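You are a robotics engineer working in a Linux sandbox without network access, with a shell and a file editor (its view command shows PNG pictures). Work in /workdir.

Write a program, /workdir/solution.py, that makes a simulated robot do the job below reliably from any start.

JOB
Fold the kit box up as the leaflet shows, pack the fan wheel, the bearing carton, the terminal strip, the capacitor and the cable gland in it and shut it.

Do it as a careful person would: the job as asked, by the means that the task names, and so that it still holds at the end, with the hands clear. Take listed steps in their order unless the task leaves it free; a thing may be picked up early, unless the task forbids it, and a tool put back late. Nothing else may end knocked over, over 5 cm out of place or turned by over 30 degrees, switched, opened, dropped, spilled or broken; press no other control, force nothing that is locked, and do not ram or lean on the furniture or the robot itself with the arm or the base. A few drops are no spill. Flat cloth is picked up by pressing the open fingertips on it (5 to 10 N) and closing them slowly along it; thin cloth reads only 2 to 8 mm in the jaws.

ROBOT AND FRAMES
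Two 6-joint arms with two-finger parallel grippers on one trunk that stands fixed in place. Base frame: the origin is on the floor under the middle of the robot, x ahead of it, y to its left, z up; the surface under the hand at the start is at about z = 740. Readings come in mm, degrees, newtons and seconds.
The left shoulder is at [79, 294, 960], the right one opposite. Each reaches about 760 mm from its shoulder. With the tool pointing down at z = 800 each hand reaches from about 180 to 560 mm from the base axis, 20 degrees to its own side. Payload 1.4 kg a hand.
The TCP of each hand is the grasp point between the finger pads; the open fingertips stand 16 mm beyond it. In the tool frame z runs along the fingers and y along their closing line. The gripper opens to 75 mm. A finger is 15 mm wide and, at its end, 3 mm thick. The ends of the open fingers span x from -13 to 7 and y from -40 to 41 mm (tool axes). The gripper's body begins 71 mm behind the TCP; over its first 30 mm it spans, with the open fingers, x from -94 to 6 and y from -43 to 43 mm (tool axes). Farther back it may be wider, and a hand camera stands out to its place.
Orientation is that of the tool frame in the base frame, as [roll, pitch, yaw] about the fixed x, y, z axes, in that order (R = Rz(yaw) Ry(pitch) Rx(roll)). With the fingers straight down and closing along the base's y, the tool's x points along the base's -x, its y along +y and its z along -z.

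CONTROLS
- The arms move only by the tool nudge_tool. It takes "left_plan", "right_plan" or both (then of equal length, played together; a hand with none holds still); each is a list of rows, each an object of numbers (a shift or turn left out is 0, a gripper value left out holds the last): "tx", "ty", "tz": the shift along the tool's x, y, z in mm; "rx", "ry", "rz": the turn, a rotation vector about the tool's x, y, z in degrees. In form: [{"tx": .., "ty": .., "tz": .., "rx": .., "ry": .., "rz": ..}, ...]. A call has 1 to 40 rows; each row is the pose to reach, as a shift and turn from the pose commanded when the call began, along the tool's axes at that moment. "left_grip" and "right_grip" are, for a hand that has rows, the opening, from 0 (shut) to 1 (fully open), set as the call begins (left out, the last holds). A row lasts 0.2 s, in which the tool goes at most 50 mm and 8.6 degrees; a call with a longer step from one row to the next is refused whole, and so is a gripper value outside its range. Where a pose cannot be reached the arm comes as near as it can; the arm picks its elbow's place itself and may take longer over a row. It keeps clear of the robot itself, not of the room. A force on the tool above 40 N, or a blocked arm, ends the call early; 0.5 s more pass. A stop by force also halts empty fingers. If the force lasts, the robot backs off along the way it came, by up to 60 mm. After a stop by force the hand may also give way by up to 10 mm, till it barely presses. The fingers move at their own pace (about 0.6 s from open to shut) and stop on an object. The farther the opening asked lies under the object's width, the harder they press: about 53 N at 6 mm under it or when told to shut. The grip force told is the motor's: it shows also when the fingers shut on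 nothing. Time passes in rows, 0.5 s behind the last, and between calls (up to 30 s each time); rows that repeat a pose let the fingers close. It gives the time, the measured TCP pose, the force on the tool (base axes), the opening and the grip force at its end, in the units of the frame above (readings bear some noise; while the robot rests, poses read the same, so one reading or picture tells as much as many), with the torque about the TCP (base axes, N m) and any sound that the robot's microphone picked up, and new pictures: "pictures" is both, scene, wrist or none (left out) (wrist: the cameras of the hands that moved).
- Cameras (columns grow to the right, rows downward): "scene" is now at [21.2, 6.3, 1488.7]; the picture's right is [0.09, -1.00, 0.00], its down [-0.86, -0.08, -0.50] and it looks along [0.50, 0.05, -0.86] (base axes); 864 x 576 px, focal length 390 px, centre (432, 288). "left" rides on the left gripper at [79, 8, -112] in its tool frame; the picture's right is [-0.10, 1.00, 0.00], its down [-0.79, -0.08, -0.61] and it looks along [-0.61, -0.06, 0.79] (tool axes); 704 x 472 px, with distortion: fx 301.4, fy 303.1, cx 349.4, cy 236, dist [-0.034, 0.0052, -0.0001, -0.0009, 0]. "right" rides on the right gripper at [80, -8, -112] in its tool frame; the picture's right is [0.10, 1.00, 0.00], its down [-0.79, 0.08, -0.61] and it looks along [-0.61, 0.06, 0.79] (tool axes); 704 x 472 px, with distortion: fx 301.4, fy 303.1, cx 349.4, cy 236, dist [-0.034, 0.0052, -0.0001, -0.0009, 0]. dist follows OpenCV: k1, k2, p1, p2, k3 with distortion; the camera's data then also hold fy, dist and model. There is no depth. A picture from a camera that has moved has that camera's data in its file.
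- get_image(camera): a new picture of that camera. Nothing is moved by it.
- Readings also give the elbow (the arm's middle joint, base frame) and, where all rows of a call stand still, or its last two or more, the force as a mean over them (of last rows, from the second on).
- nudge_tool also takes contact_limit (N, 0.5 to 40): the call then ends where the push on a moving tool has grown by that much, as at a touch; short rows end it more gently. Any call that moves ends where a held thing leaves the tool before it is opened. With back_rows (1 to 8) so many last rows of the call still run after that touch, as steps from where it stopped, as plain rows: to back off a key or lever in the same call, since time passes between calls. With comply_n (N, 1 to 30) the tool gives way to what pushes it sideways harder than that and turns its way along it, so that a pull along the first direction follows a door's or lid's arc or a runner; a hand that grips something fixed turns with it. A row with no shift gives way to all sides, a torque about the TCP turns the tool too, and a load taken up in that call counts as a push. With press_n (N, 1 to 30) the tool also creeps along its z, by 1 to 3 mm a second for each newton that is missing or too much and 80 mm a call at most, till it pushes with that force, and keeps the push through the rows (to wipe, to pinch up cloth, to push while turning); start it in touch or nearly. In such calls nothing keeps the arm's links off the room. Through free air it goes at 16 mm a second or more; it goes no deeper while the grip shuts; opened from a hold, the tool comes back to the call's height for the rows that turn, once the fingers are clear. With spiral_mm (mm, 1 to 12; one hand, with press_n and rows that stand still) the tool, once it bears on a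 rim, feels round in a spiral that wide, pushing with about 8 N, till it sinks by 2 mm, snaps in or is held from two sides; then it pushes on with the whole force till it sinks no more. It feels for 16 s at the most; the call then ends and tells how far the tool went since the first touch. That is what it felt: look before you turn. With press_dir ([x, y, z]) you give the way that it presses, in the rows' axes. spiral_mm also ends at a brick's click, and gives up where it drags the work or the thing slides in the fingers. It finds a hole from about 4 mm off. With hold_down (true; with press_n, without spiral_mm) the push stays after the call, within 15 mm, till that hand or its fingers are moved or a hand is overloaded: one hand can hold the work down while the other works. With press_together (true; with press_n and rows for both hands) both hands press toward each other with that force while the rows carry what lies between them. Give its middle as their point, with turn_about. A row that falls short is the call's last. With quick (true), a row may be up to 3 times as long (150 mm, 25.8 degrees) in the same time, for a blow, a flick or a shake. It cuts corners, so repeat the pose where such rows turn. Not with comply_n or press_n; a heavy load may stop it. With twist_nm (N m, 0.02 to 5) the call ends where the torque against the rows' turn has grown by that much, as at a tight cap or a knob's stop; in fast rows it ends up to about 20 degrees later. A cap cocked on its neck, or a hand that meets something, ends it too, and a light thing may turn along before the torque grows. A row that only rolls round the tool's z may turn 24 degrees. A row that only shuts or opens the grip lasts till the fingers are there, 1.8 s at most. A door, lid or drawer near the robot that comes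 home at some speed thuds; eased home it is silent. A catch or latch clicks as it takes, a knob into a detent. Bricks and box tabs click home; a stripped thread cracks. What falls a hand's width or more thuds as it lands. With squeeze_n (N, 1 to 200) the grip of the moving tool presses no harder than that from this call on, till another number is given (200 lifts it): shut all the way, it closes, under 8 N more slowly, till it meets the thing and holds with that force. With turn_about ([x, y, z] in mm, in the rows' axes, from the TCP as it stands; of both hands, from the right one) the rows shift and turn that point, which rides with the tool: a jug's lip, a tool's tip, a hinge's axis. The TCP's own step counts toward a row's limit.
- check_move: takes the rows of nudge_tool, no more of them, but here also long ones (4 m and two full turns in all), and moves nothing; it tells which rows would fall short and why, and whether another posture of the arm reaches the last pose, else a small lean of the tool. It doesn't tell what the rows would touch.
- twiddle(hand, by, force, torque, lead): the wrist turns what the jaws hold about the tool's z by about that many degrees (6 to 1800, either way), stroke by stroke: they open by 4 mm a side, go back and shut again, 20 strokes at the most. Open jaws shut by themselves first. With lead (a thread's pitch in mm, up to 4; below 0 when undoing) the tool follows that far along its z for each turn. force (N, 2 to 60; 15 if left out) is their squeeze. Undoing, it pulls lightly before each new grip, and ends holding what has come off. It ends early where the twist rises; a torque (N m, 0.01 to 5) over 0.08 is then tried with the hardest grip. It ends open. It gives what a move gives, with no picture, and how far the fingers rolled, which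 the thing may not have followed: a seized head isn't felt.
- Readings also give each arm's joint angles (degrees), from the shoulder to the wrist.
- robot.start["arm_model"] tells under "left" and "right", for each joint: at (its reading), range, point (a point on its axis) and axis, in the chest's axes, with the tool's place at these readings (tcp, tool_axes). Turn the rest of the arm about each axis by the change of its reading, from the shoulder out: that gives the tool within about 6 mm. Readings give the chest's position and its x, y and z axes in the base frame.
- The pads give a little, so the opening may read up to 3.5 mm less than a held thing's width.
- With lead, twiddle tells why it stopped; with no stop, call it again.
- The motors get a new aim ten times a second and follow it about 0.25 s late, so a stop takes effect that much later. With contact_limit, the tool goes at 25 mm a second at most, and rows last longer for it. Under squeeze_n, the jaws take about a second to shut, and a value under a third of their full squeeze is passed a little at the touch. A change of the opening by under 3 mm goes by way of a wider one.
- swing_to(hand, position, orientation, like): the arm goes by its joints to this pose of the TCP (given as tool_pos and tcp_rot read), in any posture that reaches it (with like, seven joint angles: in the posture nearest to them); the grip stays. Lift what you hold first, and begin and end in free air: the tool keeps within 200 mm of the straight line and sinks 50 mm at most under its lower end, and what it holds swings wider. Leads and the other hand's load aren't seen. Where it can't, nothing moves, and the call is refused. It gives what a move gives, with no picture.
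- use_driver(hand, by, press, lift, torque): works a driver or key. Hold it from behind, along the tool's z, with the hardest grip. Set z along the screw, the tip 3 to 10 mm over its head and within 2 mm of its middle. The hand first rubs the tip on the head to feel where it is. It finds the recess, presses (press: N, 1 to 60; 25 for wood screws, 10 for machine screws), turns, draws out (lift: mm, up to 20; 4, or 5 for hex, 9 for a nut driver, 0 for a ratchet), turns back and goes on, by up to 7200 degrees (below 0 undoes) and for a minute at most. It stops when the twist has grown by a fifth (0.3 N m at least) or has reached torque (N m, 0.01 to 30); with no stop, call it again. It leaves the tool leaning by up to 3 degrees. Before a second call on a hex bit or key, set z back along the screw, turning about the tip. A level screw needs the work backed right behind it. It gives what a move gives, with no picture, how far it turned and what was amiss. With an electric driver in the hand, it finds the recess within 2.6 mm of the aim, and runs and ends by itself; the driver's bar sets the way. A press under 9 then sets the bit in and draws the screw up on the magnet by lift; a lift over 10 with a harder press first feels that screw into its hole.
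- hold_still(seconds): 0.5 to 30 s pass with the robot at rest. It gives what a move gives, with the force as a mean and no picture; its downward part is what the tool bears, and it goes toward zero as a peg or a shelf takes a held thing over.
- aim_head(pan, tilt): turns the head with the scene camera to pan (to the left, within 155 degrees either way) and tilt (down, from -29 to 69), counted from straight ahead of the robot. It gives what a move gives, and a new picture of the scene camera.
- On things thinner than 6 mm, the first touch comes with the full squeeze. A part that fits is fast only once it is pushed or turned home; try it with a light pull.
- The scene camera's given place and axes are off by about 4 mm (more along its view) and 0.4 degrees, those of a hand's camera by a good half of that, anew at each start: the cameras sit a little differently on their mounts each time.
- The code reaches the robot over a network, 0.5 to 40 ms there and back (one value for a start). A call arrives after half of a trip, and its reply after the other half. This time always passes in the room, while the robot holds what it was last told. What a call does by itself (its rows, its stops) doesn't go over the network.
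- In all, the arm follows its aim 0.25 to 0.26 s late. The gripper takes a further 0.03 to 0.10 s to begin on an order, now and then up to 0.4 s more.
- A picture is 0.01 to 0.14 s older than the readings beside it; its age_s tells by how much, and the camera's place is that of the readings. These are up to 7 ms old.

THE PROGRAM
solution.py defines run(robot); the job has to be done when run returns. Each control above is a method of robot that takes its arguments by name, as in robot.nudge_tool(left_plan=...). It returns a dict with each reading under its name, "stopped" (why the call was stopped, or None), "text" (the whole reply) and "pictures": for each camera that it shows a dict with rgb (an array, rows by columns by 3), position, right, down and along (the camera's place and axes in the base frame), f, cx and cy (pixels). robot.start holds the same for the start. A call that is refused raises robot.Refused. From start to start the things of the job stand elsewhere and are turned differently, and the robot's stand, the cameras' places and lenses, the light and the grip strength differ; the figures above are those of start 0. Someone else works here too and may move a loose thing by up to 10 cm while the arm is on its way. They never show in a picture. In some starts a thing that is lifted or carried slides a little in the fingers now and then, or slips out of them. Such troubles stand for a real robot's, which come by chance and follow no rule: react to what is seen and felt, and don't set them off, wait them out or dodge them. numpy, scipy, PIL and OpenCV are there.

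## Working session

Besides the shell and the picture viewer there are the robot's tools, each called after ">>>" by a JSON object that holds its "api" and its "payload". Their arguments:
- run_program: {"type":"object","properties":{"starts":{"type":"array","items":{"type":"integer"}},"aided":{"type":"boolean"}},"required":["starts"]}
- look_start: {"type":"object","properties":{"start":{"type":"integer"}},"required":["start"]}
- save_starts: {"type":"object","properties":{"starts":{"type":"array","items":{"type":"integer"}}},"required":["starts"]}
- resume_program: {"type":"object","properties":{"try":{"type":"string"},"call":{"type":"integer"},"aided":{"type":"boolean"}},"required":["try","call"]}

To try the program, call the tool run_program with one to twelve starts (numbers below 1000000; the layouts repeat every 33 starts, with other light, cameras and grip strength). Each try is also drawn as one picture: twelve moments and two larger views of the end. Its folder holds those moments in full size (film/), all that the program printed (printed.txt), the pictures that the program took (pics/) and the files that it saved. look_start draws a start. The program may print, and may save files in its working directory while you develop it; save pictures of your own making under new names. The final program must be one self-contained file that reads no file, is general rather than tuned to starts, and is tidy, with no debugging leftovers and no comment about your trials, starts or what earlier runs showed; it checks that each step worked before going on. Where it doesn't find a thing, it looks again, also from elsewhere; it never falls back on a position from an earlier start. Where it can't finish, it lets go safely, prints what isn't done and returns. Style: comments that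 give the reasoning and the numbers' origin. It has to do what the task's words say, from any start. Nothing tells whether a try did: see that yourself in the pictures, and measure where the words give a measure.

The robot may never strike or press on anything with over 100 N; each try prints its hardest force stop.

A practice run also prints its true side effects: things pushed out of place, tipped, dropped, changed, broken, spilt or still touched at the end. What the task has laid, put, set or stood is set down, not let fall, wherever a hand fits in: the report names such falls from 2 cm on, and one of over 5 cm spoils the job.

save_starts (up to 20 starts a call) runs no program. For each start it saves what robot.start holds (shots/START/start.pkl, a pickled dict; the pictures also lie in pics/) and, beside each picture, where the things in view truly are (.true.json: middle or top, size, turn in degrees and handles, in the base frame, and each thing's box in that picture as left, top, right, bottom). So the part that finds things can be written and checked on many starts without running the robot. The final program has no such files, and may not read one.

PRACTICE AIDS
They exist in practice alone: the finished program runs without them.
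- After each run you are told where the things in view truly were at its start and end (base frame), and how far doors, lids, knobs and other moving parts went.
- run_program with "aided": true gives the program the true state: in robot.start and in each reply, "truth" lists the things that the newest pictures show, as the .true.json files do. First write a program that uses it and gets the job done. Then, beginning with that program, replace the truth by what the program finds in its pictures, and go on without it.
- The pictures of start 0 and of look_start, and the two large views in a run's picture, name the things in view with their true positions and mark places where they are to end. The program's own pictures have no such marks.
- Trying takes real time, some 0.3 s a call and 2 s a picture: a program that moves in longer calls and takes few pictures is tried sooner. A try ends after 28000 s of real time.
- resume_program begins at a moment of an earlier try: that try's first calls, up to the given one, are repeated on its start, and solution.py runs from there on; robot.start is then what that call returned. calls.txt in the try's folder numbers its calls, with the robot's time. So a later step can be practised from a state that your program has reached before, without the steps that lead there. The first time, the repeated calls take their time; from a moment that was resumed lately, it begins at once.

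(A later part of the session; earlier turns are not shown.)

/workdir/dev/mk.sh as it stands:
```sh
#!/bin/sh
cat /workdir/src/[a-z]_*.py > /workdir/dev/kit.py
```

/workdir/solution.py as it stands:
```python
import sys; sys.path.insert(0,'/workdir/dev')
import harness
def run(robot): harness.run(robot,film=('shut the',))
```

```bash
cd /workdir && cat src/d_arm.py && sed -n 1,90p src/g_folds.py
```

```text
# ---------------------------------------------------------------------------------- the arms

FINGERTIPS = pose(place=(0, 0, 16))         # the program's tool frame, seen from the TCP
JAW = 75.0
JOINTS = [0, 1, 3, 4, 5, 6]                 # the third of the seven readings never moves
STIFFNESS = np.array([80, 80, 80, 10, 10, 10.0])    # N m / rad, from presses on the table
ELBOW_UP = np.array([20, 20, 90, 70, 90, 0.0])      # where the search for joint angles begins


class Aim:
    """Where the fingertips are to be, and the force and torque (N mm) they are to exert there."""

    def __init__(self, frame, force=(0, 0, 0), torque=(0, 0, 0)):
        self.frame, self.load = frame, np.array([force, torque], float)

    def moved(self, motion):
        return Aim(motion @ self.frame, *self.load @ motion[:3, :3].T)

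    def pushing(self, force):
        return Aim(self.frame, force)

    def raised(self, height):
        return Aim(shifted(self.frame, height * UP))

    def at_height(self, height):
        return self.raised(height - self.frame[2, 3])

    def towards(self, other, share):
        return Aim(between(self.frame, other.frame, share),
                   *(self.load + share * (other.load - self.load)))


def pointing(place, fingers, camera_side, force=(0, 0, 0), torque=(0, 0, 0)):
    """Aim with the fingers along one direction and the hand's camera towards another."""
    z = unit(fingers)
    x = unit(camera_side - z * (z @ camera_side))
    return Aim(pose(np.c_[x, np.cross(z, x), z], place), force, torque)


def clearance(aim, jaw, points):
    """The least distance from the hand at an aim to any of the points; below 0 within it."""
    inner = jaw / 2
    blocks = np.array([[(-13, inner, -25), (7, inner + 7, 0)],              # fingertip
                       [(-25, inner, -87), (7, inner + 16, -25)],           # finger
                       [(-94, 0, -220), (6, 43, -87)],                      # body
                       [(0, 0, -155), (100, 28, -108)]])                    # camera
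    local = apply(inverse(aim.frame), points)
    local[:, 1] = abs(local[:, 1])
    outside = np.maximum(blocks[:, None, 0] - local, local - blocks[:, None, 1])
    return (np.linalg.norm(np.maximum(outside, 0), axis=2) + np.minimum(outside.max(2), 0)).min()


class Arm:
    """The robot's own model of an arm, and how the real arm differs from it.

    The errors are: six joint zeros, the sag of four joints under the hand's weight, the arm's
    foot as the scene camera would place it, and the seat of the hand's camera.
    """

    USUAL = np.r_[np.zeros(6), 0.1, 0, 0.45, 0.45, 0, 0, 0, 0, -0.3, np.zeros(7)]
    SPREAD = np.r_[1, 1, 1, 2.5, 2.5, 2.5, 0.1, 0.1, 0.2, 0.2,
                   20, 20, 10, 0.3, 0.3, 0.8, 3, 3, 3, 0.3, 0.3, 0.3]

    def __init__(self, model, chest):
        self.zero, self.limits = np.array(model["at"])[JOINTS], np.array(model["range"])[JOINTS]
        self.points = np.array(model["point"])[JOINTS] + chest
        self.axes = np.array([unit(axis) for axis in np.array(model["axis"])[JOINTS]])
        self.twists = np.zeros((6, 4, 4))
        self.twists[:, :3, :3] = np.cross(np.eye(3), self.axes[:, None])
        self.twists[:, :3, 3] = np.cross(self.points, self.axes)
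        axes = Rotation.from_matrix(np.transpose(model["tool_axes"])).as_matrix()
        self.tool = pose(axes, np.add(model["tcp"], chest)) @ FINGERTIPS
        self.errors = self.USUAL.copy()

    def forward(self, angles):
        """The fingertips' pose as the robot reckons it, and the joints' points and axes."""
        turn = (angles - self.zero)[:, None, None]
        links = np.eye(4) + sin(turn) * self.twists + (1 - cos(turn)) * self.twists @ self.twists
        for i in range(1, 6):
            links[i] = links[i - 1] @ links[i]
        points = np.einsum("nij,nj->ni", links[:, :3, :3], self.points) + links[:, :3, 3]
        return links[5] @ self.tool, points, np.einsum("nij,nj->ni", links[:, :3, :3], self.axes)

    def true_pose(self, angles, errors=None):
        errors = self.errors if errors is None else errors
        frame, points, axes = self.forward(angles)
        weight_at = apply(frame, [0, 0, -106])
        lever = -np.cross(axes, weight_at - points)[1:5, 2] / 100
        bent = angles + errors[:6] + np.r_[0, errors[6:10] * lever, 0]
        foot = about([420, 0, TABLE_Z], errors[13:16])
        return shifted(foot, errors[10:13]) @ self.forward(bent)[0]

    def solve(self, goal, angles=ELBOW_UP, true=True):
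        """Joint readings at which the fingertips are at the goal, and by how much they miss."""
        for _ in range(30):
            frame, points, axes = self.forward(angles)
            reached = self.true_pose(angles) if true else frame
            miss = np.r_[(goal - reached)[:3, 3], 3.5 * turn_of(goal @ inverse(reached))]
            if np.linalg.norm(miss) < 0.1:
                break
            slopes = np.c_[np.radians(np.cross(axes, frame[:3, 3] - points)), 3.5 * axes].T
            step = np.linalg.solve(slopes.T @ slopes + 0.02 * np.eye(6), slopes.T @ miss)
            before = angles
            angles = np.clip(angles + step * min(1, 30 / abs(step).max()), *self.limits.T)
            if abs(angles - before).max() < 0.002 * np.linalg.norm(miss):   # held up by a limit
                break
        return angles, np.linalg.norm(miss)

    def room(self, goal):
        """Degrees left to the nearest joint limit or the stretched elbow; below 0 out of reach."""
        angles, miss = self.solve(goal)
        if miss > 1:
            return -miss
        return min((angles - self.limits[:, 0]).min(), (self.limits[:, 1] - angles).min(),
                   angles[2] - 20)

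    def yielding(self, angles, load):
        """How far each joint's command must lie ahead for the fingertips to exert a load."""
        frame, points, axes = self.forward(angles)
        torques = np.cross(axes, frame[:3, 3] - points) @ load[0] + axes @ load[1]
        return np.degrees(torques / 1000 / STIFFNESS)


class Hand:
    """One hand.  Its aims are given in the rig's work frame, which is mostly that of the box."""

    def __init__(self, rig, name, start):
        self.rig, self.name, self.side = rig, name, SIDE[name]
        self.arm = Arm(start["arm_model"][name], start["chest position"])
        self.mount = inverse(self.read_pose) @ camera_pose(start["pictures"][name])
        self.resync()

    def reading(self, key):
        return self.rig.readings[f"{self.name}_{key}"]

    @property
    def other(self):
        return self.rig.hands[OTHER[self.name]]

    @property
    def jaw(self):
        return self.reading("grip_width")

    @property
    def read_pose(self):
        matrix = Rotation.from_euler("xyz", self.reading("tcp_rot"), degrees=True).as_matrix()
        return pose(matrix, self.reading("tool_pos")) @ FINGERTIPS

    @property
    def angles(self):
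        """The joint readings, made finer with the pose reading."""
        return self.arm.solve(self.read_pose, np.array(self.reading("joint angles"))[JOINTS],
                              true=False)[0]

    @property
    def now(self):
        """Where the fingertips truly are, in the work frame."""
        return inverse(self.rig.frame) @ self.arm.true_pose(self.angles)

    @property
    def aim(self):
        return self.goal.moved(inverse(self.rig.frame))

    def camera(self, angles, errors=None):
        errors = self.arm.errors if errors is None else errors
        return self.arm.true_pose(angles, errors) @ small_pose(errors[16:]) @ self.mount

    def resync(self):
        """Takes the arm as it stands for what was commanded."""
        self.posture, self.command = self.angles, self.read_pose
        self.goal = Aim(self.arm.true_pose(self.posture))

    def command_for(self, goal, posture):
        """The posture at a goal in the base frame, and the pose to command so as to rest there."""
        posture, miss = self.arm.solve(goal.frame, posture)
        if miss > 25:
            raise Trouble(f"the {self.name} hand cannot reach")
        ahead = posture + self.arm.yielding(posture, goal.load)
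        return posture, self.arm.forward(np.clip(ahead, *(self.arm.limits + [1, -1]).T))[0]

    def go(self, *aims, **options):
        self.rig.move({self: aims}, **options)

    def row(self, command):
        """A pose to command as a row of a plan."""
        step = six_of(FINGERTIPS @ inverse(self.command) @ command @ inverse(FINGERTIPS))
        return dict(zip(("tx", "ty", "tz", "rx", "ry", "rz"), step.tolist()))

    def feasible(self, aims):
        """The aims before the first at which the arm would meet the other arm or the trunk."""
        posture, plan = self.posture, []
        for aim in aims:
            posture, command = self.command_for(aim.moved(self.rig.frame), posture)
            plan.append(self.row(command))
        reply = self.rig.robot.check_move(**{f"{self.name}_plan": plan})
        short = re.search(r"fall short: row (\d+)", reply["text"])
        return aims[:int(short[1]) - 1] if short else aims

    def leeway(self, *aims):
        """How near the hand comes to the box as the joints turn evenly from aim to aim."""
        postures = [self.arm.solve(self.rig.frame @ aim.frame)[0] for aim in aims]
        way = np.linspace(postures, postures[1:] + postures[-1:], 12).reshape(-1, 6)
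        return min(clearance(Aim(self.arm.true_pose(angles)), self.jaw, self.rig.obstacles)
                   for angles in way)

    def swing(self, aim):
        """Goes to an aim through free air, setting out or arriving higher if the box is between."""
        start, aim = Aim(self.aim.frame), Aim(aim.frame)
        wanted, ways = min(self.leeway(start), self.leeway(aim), 20) - 3, []
        for rise, drop in sorted(50 * np.mgrid[:4, :4].reshape(2, -1).T, key=sum):
            high = [self.eased(end.raised(z)) if z else end
                    for end, z in ((start, rise), (aim, drop))]
            if all(self.arm.room(self.rig.frame @ end.frame) > 0
                   for end, z in zip(high, (rise, drop)) if z):
                ways.append((self.leeway(start, *high, aim), high))
                if ways[-1][0] >= wanted:
                    break
        first, last = max(ways, key=lambda way: way[0])[1]
        if first is not start:
            self.go(first, speed=150)
        self.turn_joints(last)
        if last is not aim:
            self.go(aim, speed=150)

    def turn_joints(self, aim):
        goal = Aim(self.rig.frame @ aim.frame)
        posture, command = self.command_for(goal, ELBOW_UP)
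        tcp = command @ inverse(FINGERTIPS)
        self.rig.call("swing_to", hand=self.name, position=tcp[:3, 3].tolist(),
                      orientation=Rotation.from_matrix(tcp[:3, :3]).as_euler("xyz", True).tolist(),
                      like=np.insert(posture, 2, 0).tolist())
        self.goal, self.posture, self.command = goal, posture, command

    def eased(self, aim):
        """The aim, leaning towards the shoulder as far as the arm's reach demands."""
        place = aim.frame[:3, 3]
        for lean in range(0, 33, 4):
            leaning = about(place, lean * np.cross(UP, self.towards_shoulder(place))) @ aim.frame
            if self.arm.room(self.rig.frame @ leaning) > 2:
                return Aim(leaning, *aim.load)
        return aim

    def midway(self, *ends):
        """Halfway between two aims, turned the way round that the wrist's range allows."""
        frames = [self.rig.frame @ end.frame for end in ends]
        turned = self.arm.true_pose(np.mean([self.arm.solve(frame)[0] for frame in frames], 0))
        middle = pose(turned[:3, :3], np.mean(frames, 0)[:3, 3])
        return self.eased(Aim(inverse(self.rig.frame) @ middle))

    def reach(self, aim, height, **options):
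        """Swings to a height above an aim and comes straight down to it."""
        self.swing(self.eased(aim.at_height(height)))
        self.go(aim.pushing((0, 0, 0)), speed=150, **options)

    def rise(self, height=95):
        """Takes the load off and goes straight up."""
        start = Aim(self.aim.frame)
        self.go(start, speed=60, push=8)
        self.go(self.eased(start.at_height(height)), speed=150)

    def towards_shoulder(self, place):
        """The level direction from a point of the work frame to the arm's shoulder."""
        shoulder = apply(inverse(self.rig.frame), self.arm.points[0])
        return unit(np.r_[shoulder[:2] - place[:2], 0])

    @property
    def outward(self):
        """The axis of the work frame that points most nearly to this hand's own side."""
        own = self.side * self.rig.frame[1, :3]
        return np.round(own / abs(own).max() * 0.5001)

    def park(self):
        """To its own side, out of the scene camera's way."""
        aim = pointing([300, 480 * self.side, 964], -UP, -U)
        if np.linalg.norm(self.goal.frame - aim.frame) > 1:
            self.swing(aim.moved(inverse(self.rig.frame)))

    def look(self):
        self.rig.call("nudge_tool", pictures="wrist", **{f"{self.name}_plan": [{}]})
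        return View(self.rig.readings["pictures"][self.name], self.camera(self.angles))


class Rig:
    """The robot, its latest readings and its two hands."""

    def __init__(self, robot):
        self.robot, self.readings, self.frame = robot, dict(robot.start), np.eye(4)
        self.hands = {name: Hand(self, name, robot.start) for name in HANDS}
        self.left, self.right = self.hands.values()
        self.camera_error, self.gaze, self.clicks = np.eye(4), None, 0
        self.obstacles = np.array([[400, 0, TABLE_Z]])

    def call(self, control, **arguments):
        try:
            reply = getattr(self.robot, control)(**arguments)
        except self.robot.Refused as refusal:
            trouble = Refusal(f"{control} was refused: {refusal}")
        else:
            self.readings.update(reply)
            self.clicks += reply["text"].count("click")
            reason = reply.get("stopped") or next((k for k in reply if "out of reach" in k), None)
            trouble = reason and Trouble(reason)
        if trouble:
            for hand in self.hands.values():
                if f"{hand.name}_plan" in arguments or arguments.get("hand") == hand.name:
                    hand.resync()
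            raise trouble

    def move(self, paths, speed=40, turn=5, push=3, grip=None, squeeze=None):
        """Takes the hands through their aims, in step with each other.

        A row goes as far as `speed` (mm/s) allows, turns by `turn` degrees and changes the force
        by `push` newtons at the most.  `grip` is an opening in mm for the first hand.
        """
        legs = max(map(len, paths.values()))
        paths = {hand: [hand.goal] + [aims[min(i, len(aims) - 1)].moved(self.frame)
                                      for i in range(legs)] for hand, aims in paths.items()}
        commands = {hand: [hand.command] for hand in paths}
        postures, ends = {hand: hand.posture for hand in paths}, {}
        for leg in range(legs):
            count = 1
            for a, b in (path[leg:leg + 2] for path in paths.values()):
                count = max(count, np.linalg.norm((b.frame - a.frame)[:3, 3]) / (0.2 * speed),
                            np.linalg.norm(turn_of(inverse(a.frame) @ b.frame)) / turn,
                            np.linalg.norm((b.load - a.load) * [[1], [0.012]]) / push)
            for share in np.linspace(0, 1, int(np.ceil(count - 1e-6)) + 1)[1:]:
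                for hand, path in paths.items():
                    postures[hand], ends[hand] = hand.command_for(
                        path[leg].towards(path[leg + 1], share), postures[hand])
                self.add_rows(commands, ends)
        options = {} if squeeze is None else {"squeeze_n": squeeze}
        if grip is not None:
            options[f"{next(iter(paths)).name}_grip"] = grip / JAW
        for first in range(1, len(next(iter(commands.values()))), 40):
            for hand, poses in commands.items():
                poses = poses[first:first + 40]
                options[f"{hand.name}_plan"] = [hand.row(command) for command in poses]
                hand.command, hand.posture, hand.goal = poses[-1], postures[hand], paths[hand][-1]
            self.call("nudge_tool", **options)

    @staticmethod
    def add_rows(commands, ends):
        """Adds one row for each hand, or more where one would pass the robot's 50 mm or 8.6 degrees."""
        steps = [six_of(inverse(commands[hand][-1]) @ end) for hand, end in ends.items()]
        count = 1 + int(max(max(np.linalg.norm(s[:3]) / 46, np.linalg.norm(s[3:]) / 8.4)
                            for s in steps))
        for hand, end in ends.items():
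            commands[hand] += [between(commands[hand][-1], end, (i + 1) / count) for i in range(count)]

    def wait(self, seconds):
        self.call("hold_still", seconds=seconds)

    def park(self):
        with suppress(Trouble):             # the right arm may bar the left one's way
            self.left.park()
        self.right.park()
        self.left.park()

    def look(self, gaze):
        """A picture of the scene camera at a pan and tilt, with both hands out of its way."""
        self.park()
        if self.gaze == tuple(gaze):
            self.call("get_image", camera="scene")
        else:
            self.call("aim_head", pan=float(gaze[0]), tilt=float(gaze[1]))
            self.gaze = tuple(gaze)
        picture = self.readings["pictures"]["scene"]
        return View(picture, camera_pose(picture) @ self.camera_error)

# ---------------------------------------------------------------------------------- folding
# All aims are in the box frame.  A crease springs back to about half the angle that it was bent
# to (0.6 of it from 140 degrees on), so each is bent far beyond where it is to stay, and held
# there for some seconds.  The forces include 2 N for the friction in the joints.

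class Across:
    """Aims in the upright plane across a crease, with the fingers closing in that plane.

    `out` is the distance outward from the crease.  With a `lean` above 0 the fingers point
    outward, and so the hand lies inward.
    """

    def __init__(self, hand, point, outward):
        self.hand, self.point, self.outward = hand, np.r_[point[:2], 0.0], np.array(outward, float)
        along = np.cross(self.outward, UP)
        self.camera_side = along * np.sign(along @ hand.towards_shoulder(self.point))

    def closing(self, lean):
        return self.outward * cos(lean) + UP * sin(lean)

    def aim(self, out, z, lean=0, push=(0, 0), jaw=0, bearer=1):
        """Puts the outer finger there (the inner one for a jaw below 0), pushing outward and up.

        `bearer` tells where the push acts: 1 at this finger, -1 at the other, 0 between them.
        """
        half = self.closing(lean) * jaw / 2
        force = push[0] * self.outward + push[1] * UP
        return pointing(self.point + out * self.outward + z * UP - half,
                        self.outward * sin(lean) - UP * cos(lean), self.camera_side,
                        force, np.cross(bearer * half, force))

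    def under(self, angle, radius, lean, force):
        """Pushes square on the underside of a panel that stands at an angle."""
        return self.aim(radius * cos(angle) + CARD * sin(angle),
                        CARD / 2 + radius * sin(angle) - CARD * cos(angle), lean,
                        (-force * sin(angle), force * cos(angle)))

    @property
    def lean(self):
        fingers = self.hand.now[:3, 2]
        return bearing(-fingers[2], fingers @ self.outward)

    @property
    def outer_finger(self):
        """How far out the outer fingertip is."""
        tip = self.hand.now[:3, 3] + self.closing(self.lean) * self.hand.jaw / 2
        return (tip - self.point) @ self.outward


def hold_down(hand, place, force, jaw, lean=28, twist=0):
    """Presses the fingertips on flat card, leaning to the hand's own side to leave the other room.

    With a `twist` the hand's body is turned that far away from the robot.
    """
    aim = pointing([*place, CARD], -hand.outward * sin(lean) - UP * cos(lean), hand.outward)
    aim = Aim(aim.frame @ pose(rotation(-twist * hand.side * UP)))
    hand.reach(aim.raised(9), 90, grip=jaw)
    hand.go(aim.pushing(-2 * UP), aim.pushing(force), speed=25)


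def slide_box(rig, route):
    """Slides the blank along a route of poses, with the fingertips of both hands pressed on it.

    The fingers grip card better (0.65) than the card grips the table (0.42), and 250 mm apart
    they can turn it too.
    """
    # The card slips a little under the fingers, and so turns by an eighth less than they do.
    start, heading = route[0], route[len(route) // 2]["heading"]
    moves = [inverse(start.frame) @ box.frame
             @ pose(rotation((box["heading"] - start["heading"]) / 8 * UP)) for box in route]
    spots = {hand: 125 * hand.side * np.array([sin(heading), cos(heading)])
             for hand in rig.hands.values()}
    near = None
    if max(start["left side"], start["right side"]) > 20:
        # With the sides up, one hand presses behind the other, between the walls and ears.
        # Nearer than 262 mm its body would meet the robot's.
        front = max(-91, *((262 - box["x"]) / max(cos(box["heading"]), 0.3) for box in route))
        near = rig.left if wrap(heading) < 9 else rig.right
        spots = {near: (min(front, 0), 15 * near.side), near.other: (165, -45 * near.side)}
    press, paths = 10, {}
    for hand, spot in spots.items():
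        places = [apply(move, [*spot, CARD]) for move in moves]
        drags = [0 * UP, *(0.55 * press * unit(step) for step in np.diff(places, axis=0))]
        own = hand.side * rig.frame[1, :3]
        # The near hand leans to its own side, to let the other arm pass.
        leans = [0.48 * own if hand is near else 0.3 * hand.towards_shoulder(p) for p in places]
        paths[hand] = [hand.eased(pointing(place, -lean - UP, own, drag - press * UP))
                       for place, lean, drag in zip(places, leans, drags)]
        hand.reach(paths[hand][0].raised(9), 90, grip=0)
    rig.move({hand: [path[0].pushing(-2 * UP), path[0]] for hand, path in paths.items()}, speed=25)
```

```bash
cd /workdir && cat dev/k.sh dev/go.sh; for s in 32 31; do echo == $s; grep -nE "^==|OBS|STOP|looking" runs/091_start$s/log.txt | tail -12 | cut -c1-200; done; sh dev/k.sh 091_start32 398 425 230 'wt=[0-9]* |iw=[0-9]* |fw=[0-9]* ' | head -70
```

```text
#!/bin/sh
# k.sh DIR from to [width] [strip-regex]: compact log
awk -v a=$2 -v b=$3 '{ if ($1 ~ /^[0-9]+$/) n=$1; if ($1=="==") n=$2; if (n>=a && n<=b && $1!="took" && (($2!="swing" && $2!="get_i" && $2!="hold_") || /STOP|sound|click/)) print }' /workdir/runs/$1/log.txt | sed -E "s/ nudge / /; s/\.([] ])/\1/g; s/rot\[[-01 ]*\] //g; s/ [lr][bf]e=[0-9]*//g; s/ [lr]s=(8[5-9]|9[0-2])//g; s/the force on the tool passed.*/40N/; s/approached as far as the arm can//; s/${5:-@@}//g" | cut -c1-${4:-170}
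#!/bin/sh
# go.sh "kwargs": writes the dev solution
sh /workdir/dev/mk.sh; python -m pyflakes /workdir/dev/kit.py 2>/dev/null
printf "import sys; sys.path.insert(0,'/workdir/dev')\nimport harness\ndef run(robot): harness.run(robot,$1)\n" > /workdir/solution.py
== 32
447:  OBS (342,8,-1) fw=90 wt=80 iw=99 bw=27 l=36 f=63 ls=89 lfe=90 lbe=89 lw=88 rs=89 rfe=90 rbe=93 rw=87 ag0.84  ERR x-5 y+1 h+0
449:== 377 pack the cable gland
462:  OBS (342,8,-1) fw=90 wt=80 iw=99 bw=27 l=36 f=64 ls=89 lfe=90 lbe=89 lw=88 rs=89 rfe=90 rbe=92 rw=87 ag0.84  ERR x-5 y+1 h+0
464:== 389 check the packing
466:== 389 turn the lid to the right hand
476:  OBS (374,-19,-89) fw=90 wt=80 iw=99 bw=37 l=23 f=67 ls=89 lfe=90 lbe=87 lw=92 rs=89 rfe=90 rbe=88 rw=82 ag0.88  ERR x-5 y+3 h+0 f+10 rw-4 lw+6
478:== 398 shut the lid
497:  OBS (373,7,-90) fw=90 wt=80 iw=99 bw=41 l=29 f=54 ls=89 lfe=90 lbe=86 lw=96 rs=89 rfe=90 rbe=88 rw=82 ag0.92  ERR x-5 y+3 h+0 rw-5 lw+9
518:  OBS (371,51,-91) fw=90 wt=80 iw=99 bw=51 l=35 f=84 ls=89 lfe=90 lbe=88 lw=98 rs=89 rfe=90 rbe=87 rw=83 ag0.86  ERR x-5 y+3 h-0
529:  OBS (373,-14,-90) fw=90 wt=80 iw=99 bw=50 l=34 f=80 ls=89 lfe=90 lbe=85 lw=103 rs=89 rfe=90 rbe=85 rw=83 ag0.82  ERR x-5 y+2 h-0 f+23 rw-4 lw+16
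550:  OBS (367,-7,-93) fw=90 wt=80 iw=99 bw=76 l=24 f=47 ls=89 lfe=90 lbe=85 lw=102 rs=89 rfe=90 rbe=85 rw=82 ag0.46  ERR x-7 y-36 h-1 f-14 l-13
569:  OBS (378,105,-96) fw=90 wt=80 iw=99 bw=43 l=26 f=55 ls=89 lfe=90 lbe=85 lw=99 rs=89 rfe=90 rbe=85 rw=83 ag0.94  ERR x-5 y+3 h+0
== 31
453:== 384 pack the terminal strip
466:  OBS (343,12,-0) fw=90 wt=80 iw=99 bw=27 l=41 f=62 ls=89 lfe=90 lbe=89 lw=88 rs=89 rfe=90 rbe=89 rw=88 ag0.88  ERR x-4 y+2 h-0
468:== 396 pack the capacitor
481:  OBS (343,12,-0) fw=90 wt=80 iw=99 bw=27 l=41 f=62 ls=89 lfe=90 lbe=89 lw=88 rs=89 rfe=90 rbe=89 rw=88 ag0.88  ERR x-4 y+2 h-0
483:== 408 pack the cable gland
496:  OBS (343,12,-0) fw=90 wt=80 iw=99 bw=27 l=41 f=62 ls=89 lfe=90 lbe=89 lw=88 rs=89 rfe=90 rbe=89 rw=88 ag0.89  ERR x-4 y+2 h-0
498:== 420 check the packing
500:== 420 turn the lid to the right hand
511:  OBS (372,-11,-87) fw=90 wt=80 iw=99 bw=38 l=32 f=58 ls=89 lfe=90 lbe=87 lw=95 rs=89 rfe=90 rbe=88 rw=83 ag0.88  ERR x-2 y+3 h-0 rw-4 lw+8
513:== 430 shut the lid
533:  OBS (370,-3,-88) fw=90 wt=80 iw=99 bw=49 l=38 f=54 ls=89 lfe=90 lbe=86 lw=104 rs=89 rfe=90 rbe=87 rw=83 ag0.83  ERR x-3 y+3 h-0 f+18
553:  OBS (371,7,-89) fw=90 wt=80 iw=99 bw=55 l=45 f=53 ls=89 lfe=90 lbe=86 lw=108 rs=89 rfe=90 rbe=87 rw=81 ag0.87  ERR x-3 y+3 h+1 l-6 f+7 rw-5
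  OBS (374,-19,-89) bw=37 l=23 f=67 lw=92 rw=82 ag0.88  ERR x-5 y+3 h+0 f+10 rw-4 lw+6
== 398 shut the lid
400 lower_lid:1560 |l aim[-69 0 28] got[-69.8 -0.6 29.8] F[2 1 0] jaw0.1 x=379 y=-22 h=-89 bw=35
402 lower_lid:1563 |r aim[169 0 64] got[170.4 0.7 65.3] F[0 -1 1] jaw59.8 x=379 y=-22 h=-89 l=26 f=58 bw=35 lw=86
403 lower_lid:1564 |l aim[-69 0 28] got[-63.7 -0.5 32.3] F[6 -1 -1] jaw0.1 |r aim[59 0 64] got[60 -0.6 66 ] F[-6 0 -2] jaw59.8 x=379 y=-24 h=-89 bw=91 l=36
404 lower_lid:1567 |l aim[-69 0 28] got[-66.1 -0.2 31.3] F[3 0 0] jaw0.1 |r aim[44 0 53] got[44 -0.5 50.6] F[-4 1 -1] jaw59.8 x=379 y=-23 h=-89 bw=91 l=64 f=58
405 both:1597 |l aim[-102 0 120] got[-103.3 -1.3 117.5] F[-1 -2 0] jaw0.1 |r aim[46 0 54] got[46.2 0.1 51.4] F[1 0 -2] jaw59.8 x=379 y=-22 h=-89 bw=90 l=62 f=58 rw=87
406 both:1597 |l aim[-55 0 87] got[-54 -1.1 85.8] F[-1 -1 -1] jaw49.8 |r aim[46 0 54] got[44.8 -0.3 53.8] F[-1 2 0] jaw59.9 x=379 y=-22 h=-89 f=58 bw=90 l=67 fw=89
407 both:1597 |l aim[-27 0 74] got[-14.7 0.8 78.9] rot[1 -3 0] F[6 3 -2] jaw50.4 |r aim[46 0 54] got[41.2 1 56.5] F[-6 -1 0] jaw60.2 x=380 y=-20 h=-90 l=63 bw=90 rw=87 lw=86
408 both:1597 |l aim[-29 0 60] got[-7 2.2 69 ] rot[0 -5 -1] F[3 -1 -4] jaw49.3 |r aim[46 0 54] got[40.8 0.9 56.8] F[-6 1 -1] jaw60.1 x=380 y=-18 h=-90 l=63 bw=89 lw=86 rw=87
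410 let_go:1739 |l aim[-7 2 69] got[-11.2 2.3 67.6] F[6 0 -5] jaw62.9 x=380 y=-18 h=-90 f=115 l=63 bw=88 lw=86
412 let_go:1739 |r aim[42 1 57] got[44.7 1.7 53.1] F[-6 -1 2] jaw72.6 x=380 y=-18 h=-90 f=115 l=61 bw=90 lw=86
413 let_go:1746 |l aim[-18 2 168] got[-26.7 -2.1 147.9] rot[0 2 0] F[4 3 2] jaw63.2 x=377 y=4 h=-90 f=28 l=48 bw=81 rw=86 lw=86 iw=99
414 let_go:1746 |r aim[71 1 145] got[56.1 -1.2 156.5] rot[0 5 2] F[0 -1 0] jaw73.3 x=377 y=5 h=270 f=54 l=43 lw=86 rw=86 bw=67 fw=89
  OBS (373,7,-90) bw=41 l=29 f=54 lw=96 rw=82 ag0.92  ERR x-5 y+3 h+0 rw-5 lw+9
420 lower_lid:1560 |l aim[-69 0 28] got[-69.6 1.3 31 ] F[0 0 0] jaw0.1 x=378 y=4 h=-90 bw=40
422 lower_lid:1563 |r aim[169 0 64] got[169.6 1.5 64.6] F[0 -1 1] jaw60.4 x=378 y=4 h=-90 l=31 f=57 bw=40 lw=86
423 lower_lid:1564 |l aim[-69 0 28] got[-62.8 0.9 32.2] F[6 1 0] jaw0.1 |r aim[59 0 64] got[60.2 -0 65.7] F[-9 0 0] jaw60.5 x=378 h=-89 bw=91 l=38
424 lower_lid:1567 |l aim[-69 0 28] got[-65.5 1.3 31.6] F[2 1 -1] jaw0.1 |r aim[44 0 53] got[44.2 0.3 50.9] F[-2 -1 -2] jaw60.5 x=378 h=-90 bw=91 l=65 f=57
425 both:1597 |l aim[-101 0 120] got[-102.7 0.8 120.7] F[1 2 1] jaw0.1 |r aim[47 0 54] got[47.3 0.2 51.5] F[1 0 -2] jaw60.5 x=378 y=4 h=-90 bw=90 l=62 f=57 rw=87 iw=99
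```

```bash
cd /workdir && for s in 31; do n=$(grep -E "^== [0-9]+ shut" runs/091_start$s/log.txt | awk '{print $2}'); sh dev/k.sh 091_start$s $n 999 200 'wt=[0-9]* |iw=[0-9]* |fw=[0-9]* |x=[0-9]* |y=-*[0-9]* |h=-*[0-9]* |[lr]w=[0-9]* *' | grep -v let_go | head -36; done; echo; for s in 8 10; do n=$(grep -E "^== [0-9]+ shut" runs/090_start$s/log.txt | awk '{print $2}'); sh dev/k.sh 090_start$s $n $((n+14)) 200 'wt=[0-9]* |iw=[0-9]* |fw=[0-9]* |x=[0-9]* |y=-*[0-9]* |h=-*[0-9]* |[lr]w=[0-9]* *' | grep -v let_go | tail -8; done; cat dev/harness.py
```

```text
  OBS (372,-11,-87) bw=38 l=32 f=58 ag0.88  ERR x-2 y+3 h-0 rw-4 lw+8
== 430 shut the lid
432 lower_lid:1560 |l aim[-69 0 28] got[-69 0 30.7] F[-1 -1 1] jaw0.1 bw=39
434 lower_lid:1563 |r aim[169 0 64] got[169 -1.2 64.4] F[0 0 -1] jaw59.8 l=32 f=60 bw=39 
435 lower_lid:1564 |l aim[-69 0 28] got[-64.2 0.4 32.2] F[7 -2 -1] jaw0.1 |r aim[59 0 64] got[60.4 -1.8 67.4] rot[0 2 0] F[-8 0 0] jaw59.9 bw=91 l=38 f=60
436 lower_lid:1567 |l aim[-69 0 28] got[-65.9 -0.1 31.3] F[2 -1 -2] jaw0.1 |r aim[44 0 53] got[44.7 -0.3 49.7] F[-3 1 -2] jaw59.9 bw=91 f=60 l=67
437 both:1597 |l aim[-101 0 120] got[-104.2 -2.7 117.4] F[0 1 0] jaw0.1 |r aim[47 0 54] got[46.7 1.4 51.9] F[-1 1 -2] jaw59.9 bw=90 l=63 f=60 
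438 both:1597 |l aim[-54 0 87] got[-53.6 -0.7 85.4] F[-1 -1 -2] jaw49.5 |r aim[47 0 54] got[45 -0.5 53.6] F[-1 0 0] jaw59.8 f=60 bw=90 l=66 fw=90
439 both:1597 |l aim[-27 0 74] got[-13 0.5 80.5] rot[0 -3 0] F[6 2 -3] jaw49.9 |r aim[47 0 54] got[42.5 -1.5 55.5] F[-5 0 1] jaw60.0 f=124 l=62 bw=89 
440 both:1597 |l aim[-28 0 60] got[-14.7 0.6 66.6] rot[0 -3 0] F[5 -1 -4] jaw49.9 |r aim[47 0 54] got[43.2 -1.5 55.6] F[-6 0 1] jaw60.2 f=124 l=70 bw=88 fw=90
  OBS (370,-3,-88) bw=49 l=38 f=54 ag0.83  ERR x-3 y+3 h-0 f+18
452 lower_lid:1560 |l aim[-69 0 28] got[-69.2 -0.2 30.5] F[0 1 1] jaw0.2 bw=50
454 lower_lid:1563 |r aim[169 0 64] got[170.1 0.4 64 ] F[0 0 0] jaw59.6 l=38 bw=50 f=36
455 lower_lid:1564 |l aim[-69 0 28] got[-64 0.9 31.8] F[7 0 0] jaw0.2 |r aim[59 0 64] got[60.6 -1.3 66.5] F[-9 0 0] jaw59.9 bw=91 l=40 f=36
456 lower_lid:1567 |l aim[-69 0 28] got[-65.7 1.2 31.3] F[2 -1 -1] jaw0.2 |r aim[44 0 53] got[45.1 0.3 49.6] F[-3 2 -1] jaw59.5 bw=91 l=67 f=36
457 both:1597 |l aim[-101 0 120] got[-102.3 -1.7 116.7] F[0 1 1] jaw0.2 |r aim[47 0 54] got[47.2 2 50.9] F[1 0 -2] jaw59.6 bw=90 l=65 f=36 
458 both:1597 |l aim[-54 0 87] got[-52.8 -0.4 86 ] F[-2 -1 -2] jaw50.3 |r aim[47 0 54] got[45.8 0 53.7] F[-1 0 0] jaw59.7 f=45 bw=90 l=66 fw=90
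459 both:1597 |l aim[-26 0 74] got[-14.9 1.2 79.4] rot[0 -3 0] F[5 0 -3] jaw50.7 |r aim[47 0 54] got[43.6 -1.1 55.1] F[-6 0 1] jaw60.1 f=117 l=66 bw=87 
460 both:1597 |l aim[-28 0 60] got[-17.7 1.3 62.9] rot[0 -2 0] F[6 0 -4] jaw50.7 |r aim[47 0 54] got[44.2 -0.8 54.6] F[-6 0 0] jaw60.1 f=118 l=76 bw=86 fw=90
461 both:1597 |l aim[-41 0 50] got[-25.4 1.5 59.7] rot[0 -4 0] F[0 1 -15] jaw74.8 |r aim[47 0 54] got[44.5 0.4 55.5] F[-1 0 1] jaw59.7 f=91 l=76 bw=87 fw=90
462 both:1597 |l aim[-32 0 82] got[-30.4 -0.5 79.8] F[0 -1 0] jaw74.7 |r aim[47 0 54] got[46.9 0.5 55 ] F[1 1 0] jaw59.5 f=69 bw=84 l=70 
463 press_home:1621 |l aim[-70 0 43] got[-68.5 -1.4 46.6] F[3 1 -10] jaw49.6 |r aim[47 0 54] got[36.6 -0.2 60.9] rot[0 3 1] F[-2 -1 0] jaw59.8 f=26 bw=90 l=87
465 press_home:1627 |l aim[-71 0 109] got[-69.7 -1.9 107.3] F[1 2 0] jaw49.5 |r aim[72 0 79] got[71.4 -1.1 76.4] F[0 0 1] jaw59.7 f=45 bw=82 l=65 fw=90
  OBS (371,7,-89) bw=55 l=45 f=53 ag0.87  ERR x-3 y+3 h+1 l-6 f+7 rw-5
471 lower_lid:1560 |l aim[-69 0 28] got[-69.5 -0.3 30.1] F[0 0 0] jaw0.0 bw=51
473 lower_lid:1563 |r aim[169 0 64] got[170.2 0.6 64.3] F[1 1 0] jaw59.7 l=51 bw=51
474 lower_lid:1564 |l aim[-69 0 28] got[-64.3 0.4 30.9] F[6 -1 3] jaw0.0 |r aim[59 0 64] got[60.5 -0.3 68.1] F[-7 0 0] jaw59.7 bw=91 l=50 f=46
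475 lower_lid:1567 |l aim[-69 0 28] got[-67.2 1 30.4] F[1 -1 1] jaw0.0 |r aim[44 0 53] got[44.1 0.7 48.8] F[-1 2 -2] jaw59.6 bw=90 f=46 l=68
476 both:1597 |l aim[-102 0 120] got[-101.1 -1.3 116.4] F[0 0 1] jaw0.0 |r aim[46 0 54] got[47.8 1.8 50.3] F[0 0 -1] jaw59.5 bw=87 l=69 f=46 
477 both:1597 |l aim[-55 0 87] got[-54.5 -2.2 83.8] F[-2 0 -1] jaw49.8 |r aim[46 0 54] got[47 0.7 51.7] F[-1 -1 -1] jaw59.8 f=46 bw=86 l=73 fw=90
478 both:1597 |l aim[-27 0 74] got[-15.3 0.6 77.1] rot[0 -3 0] F[6 1 -3] jaw50.2 |r aim[46 0 54] got[42.2 -0.3 54.9] F[-4 -1 3] jaw60.1 f=121 l=71 bw=84 
479 both:1597 |l aim[-29 0 60] got[-19.8 0.4 62.3] rot[0 -2 0] F[8 0 -7] jaw50.2 |r aim[46 0 54] got[42.3 -0.2 54.7] F[-6 1 0] jaw59.8 f=118 l=77 bw=85 fw=90
480 both:1597 |l aim[-42 0 50] got[-37.4 0.2 45.2] F[-3 0 -10] jaw74.8 |r aim[46 0 54] got[42.6 1.2 56.1] F[-1 1 0] jaw59.4 l=95 bw=87 f=85 fw=90
481 both:1597 |l aim[-33 0 82] got[-33.1 -1 77.6] F[-1 -2 0] jaw75.1 |r aim[46 0 54] got[45.2 0.3 54.2] F[1 0 1] jaw59.4 bw=87 l=95 f=85 fw=90
482 press_home:1621 |l aim[-71 0 43] got[-71.3 -3.9 35.4] F[2 1 -5] jaw49.8 |r aim[46 0 54] got[35.4 -1.1 60.4] rot[0 3 1] F[-2 -2 2] jaw59.9 f=84 bw=87 l=96
484 press_home:1627 |l aim[-72 0 109] got[-72 -1.1 105.2] F[0 -1 1] jaw50.0 |r aim[71 0 79] got[70.9 -1.1 75.2] F[0 0 0] jaw59.7 bw=87 l=96 f=84

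452 lower_lid:1567 |l aim[-69 0 28] got[-65.6 1.3 31.3] F[2 0 -1] jaw0.0 |r aim[44 0 53] got[45 0.2 50.7] F[-3 1 -2] jaw59.8 bw=91 l=65 f=60
453 both:1591 |l aim[-101 0 120] got[-102.3 -1.4 117.3] F[1 0 0] jaw0.0 |r aim[47 0 54] got[47.8 0.8 51.7] F[0 -2 -3] jaw59.8 bw=89 l=63 f=60 
454 both:1591 |l aim[-39 0 80] got[-38.2 -1 76.1] F[-1 -2 -1] jaw49.9 |r aim[47 0 54] got[45.6 -0.8 53.3] F[-1 1 1] jaw59.7 f=64 bw=90 l=71 fw=90
455 both:1591 |l aim[-26 0 74] got[-19.1 1.1 77.9] rot[0 -2 0] F[7 2 -2] jaw50.5 |r aim[47 0 54] got[44.1 -1.1 54.1] F[-6 0 3] jaw60.2 f=108 l=70 bw=87 fw=90
456 both:1591 |l aim[-29 0 57] got[-21.6 1.3 55.5] F[5 -1 -3] jaw50.5 |r aim[47 0 54] got[44.2 -1.1 53.9] F[-8 1 1] jaw60.2 f=112 l=82 bw=87 fw=90
457 both:1591 |l aim[-42 0 54] got[-29.4 -0.2 56.3] rot[-1 -4 0] F[1 1 -6] jaw51.9 |r aim[47 0 54] got[43.9 0.1 55.4] F[0 0 0] jaw59.4 f=104 l=79 bw=90 fw=90
458 both:1591 |l aim[-54 0 86] got[-50.4 0.8 84.9] F[-2 -1 0] jaw49.9 |r aim[47 0 54] got[46.6 -0.8 53.7] F[0 0 0] jaw59.4 f=65 bw=85 l=70 fw=90
459 press_home:1612 |l aim[-70 0 43] got[-69.6 -1.5 46.5] F[3 1 -11] jaw49.7 |r aim[47 0 54] got[31.4 -2.4 63.4] rot[0 4 1] F[-2 -1 1] jaw59.5 f=31 bw=90 l=86
433 lower_lid:1567 |l aim[-69 0 28] got[-65.3 -0.4 31.5] F[3 0 -1] jaw0.0 |r aim[44 0 53] got[45.1 -0.9 50.8] F[-3 2 -2] jaw59.7 bw=91 l=65 f=55 
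434 both:1591 |l aim[-101 0 120] got[-100.9 -0.4 115.4] F[-1 -1 0] jaw0.0 |r aim[47 0 54] got[47.9 0.5 52.4] F[1 0 -2] jaw59.8 bw=90 l=62 f=55 
435 both:1591 |l aim[-39 0 80] got[-37.7 -0.6 76.8] F[0 -1 -2] jaw50.2 |r aim[47 0 54] got[46.3 -0.3 53.9] F[0 -1 -1] jaw59.7 f=63 bw=90 l=70 
436 both:1591 |l aim[-26 0 74] got[-20.2 0.9 78.8] rot[0 -2 0] F[7 2 -2] jaw50.4 |r aim[47 0 54] got[44 -0.2 54.5] F[-6 0 1] jaw60.3 f=104 bw=88 l=70 
437 both:1591 |l aim[-28 0 57] got[-24 1.2 53.6] F[7 0 -2] jaw50.4 |r aim[47 0 54] got[44.1 -0.2 54.4] F[-7 1 0] jaw60.3 f=105 l=83 bw=88 
438 both:1591 |l aim[-42 0 54] got[-33.2 2.8 47.5] rot[0 -3 0] F[1 0 -4] jaw50.3 |r aim[47 0 54] got[45.7 0.2 54.1] F[-1 0 0] jaw59.9 f=89 l=90 bw=88 
439 both:1591 |l aim[-54 0 86] got[-54.5 -0.5 83.4] F[0 0 1] jaw50.4 |r aim[47 0 54] got[46.4 -1 54.5] F[0 1 -1] jaw59.8 bw=87 l=91 f=88 
440 press_home:1612 |l aim[-70 0 43] got[-71.1 -2.7 35.5] F[2 0 -6] jaw50.0 |r aim[47 0 54] got[41.6 -1.3 56.9] F[-4 -1 1] jaw59.9 f=84 bw=88 l=96 
"""dev harness: logging, truth comparison, resume"""
import sys,os,glob,pickle,time,traceback,warnings; sys.path.insert(0,'/workdir/dev'); warnings.filterwarnings('ignore')
import numpy as np, kit
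from kit import *
np.set_printoptions(precision=1,suppress=True,linewidth=200)
AB={c:''.join(w[0] for w in c.split()) for c in CREASES}; TN={'left lid wing':'left wing','right lid wing':'right wing','lid flap':'flap'}
def fmt(b): return '(%.0f,%.0f,%.0f) '%(b['x'],b['y'],wrap(b['heading']))+' '.join('%s=%.0f'%(AB[c],b[c]) for c in CREASES if abs(b[c])>2)
def tru(T):
    o={}
    for t in T or []:
        n=t['name'][8:]
        if t['name']=='kit box': o.update(x=t['centre'][0],y=t['centre'][1],heading=t['yaw']+90)
        elif 'now' in t: o[TN.get(n,n)]=t['now']
    return o
class Spy:
    def __init__(s,robot,n): s.r=robot; s.n=n; s.start=robot.start; s.Refused=robot.Refused; s.job=None; s.truth=None; s.film=False; s.log=open('log.txt','w',buffering=1)
    def __getattr__(s,k):
        def f(**a):
            if s.film and k=='nudge_tool': a['pictures']='both' if a.get('pictures') else 'scene'
            s.n+=1; r=getattr(s.r,k)(**a); j=s.job; line='%d %s'%(s.n,k[:5])
            for c,p in (r.get('pictures') or {}).items():
                pickle.dump(dict(p,truth=r.get('truth'),err=j.rig.camera_error,box=j.box and j.box.values),open(f'p{s.n:03d}_{c}.pkl','wb'))
                if c=='scene': s.truth=r.get('truth')
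            if 'left_tool_pos' in r:
                j.rig.readings.update(r); fr=sys._getframe(1); names=[]
                while fr and len(names)<1:
                    if fr.f_code.co_name not in('call','move','go','swing','turn_joints','reach','rise','park','look','wait','<lambda>') : names.append('%s:%d'%(fr.f_code.co_name,fr.f_lineno))
                    fr=fr.f_back
                line+=' '+names[0]
                for h in j.rig.hands.values():
                    if h.name+'_plan' in a:
                        n=h.now; line+=' |%s aim%s got%s rot%s F%s jaw%.1f'%(h.name[0],h.aim.frame[:3,3].round().astype(int),n[:3,3],turn_of(n@inverse(h.aim.frame)).round().astype(int),(-np.array(h.reading('ft_force'))@j.rig.frame[:3,:3]).round().astype(int),h.jaw)
                if s.film and r.get('truth'): line+=' '+' '.join('%s=%.0f'%(AB.get(k,k[0]),v) for k,v in tru(r['truth']).items() if abs(v)>2)
            extra=[l[:220] for l in r['text'].split('\n') if l.split(':')[0] not in r or 'heard' in l or 'out of reach' in l]
            if r.get('stopped'): extra.append('STOP '+r['stopped'])
            s.log.write(' '.join(line.split()+extra).replace('[ ','[')+'\n')
            return r
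        return f
def mend(job):
    if not hasattr(job,'gaze'): job.gaze=np.array([0,58]); job.rig.gaze=(0,58); job.lid_home=False; job.rig.obstacles=job.box.skin()
    return job
def run(robot,resume=None,stop=None,film=(),patch=None):
    """resume=(run,call) or {start-key:(run,call)}"""
    first=0
    if resume:
        first,job=pickle.load(open('/workdir/runs/%s/job%d.pkl'%resume,'rb')); spy=Spy(robot,resume[1]); job.rig.robot=spy; job.rig.readings.update(robot.start); job.rig.clicks=0
    if resume: mend(job)
    if not resume: spy=Spy(robot,0); job=Job(spy)
    spy.job=job; ob=Job.observe
    def observe(self,*a,**k):
        ob(self,*a,**k); T=tru(spy.truth); e=Edges(self.box,self.view).found()
        spy.log.write('  OBS %s ag%.2f  ERR %s\n'%(fmt(self.box),np.nanmean(e),' '.join('%s%+.0f'%(AB.get(k,k[0]),wrap(self.box[k]-v) if k=='heading' else self.box[k]-v) for k,v in T.items() if k in POSE or abs(self.box[k]-v)>3.5)))
    Job.observe=observe
    if patch: patch(job)
    out=[]
    for i,(name,step,*args) in list(enumerate(job.steps()))[first:]:
        job.rig.robot=None; v=job.view; job.view=None; keep=job.rig.readings.pop('pictures',None); pickle.dump((i,job),open(f'job{spy.n}.pkl','wb')); job.rig.robot=spy; job.view=v
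        if stop and stop in name: break
        if job.view is None and i: job.view=job.rig.look(job.gaze)
        spy.film=any(f in name for f in film); n0=spy.n; t=time.time(); c=time.process_time(); spy.log.write('== %d %s\n'%(n0,name))
        try: step(*args)
        except Exception as e:
            print('FAILED',name,'@%d'%n0,'call',spy.n,repr(e) if isinstance(e,Trouble) else traceback.format_exc()[-700:]); break
        finally: spy.log.write('   took %d calls %.0fs cpu %.0fs\n'%(spy.n-n0,time.time()-t,time.process_time()-c))
    print('end',job.box and fmt(job.box))
```

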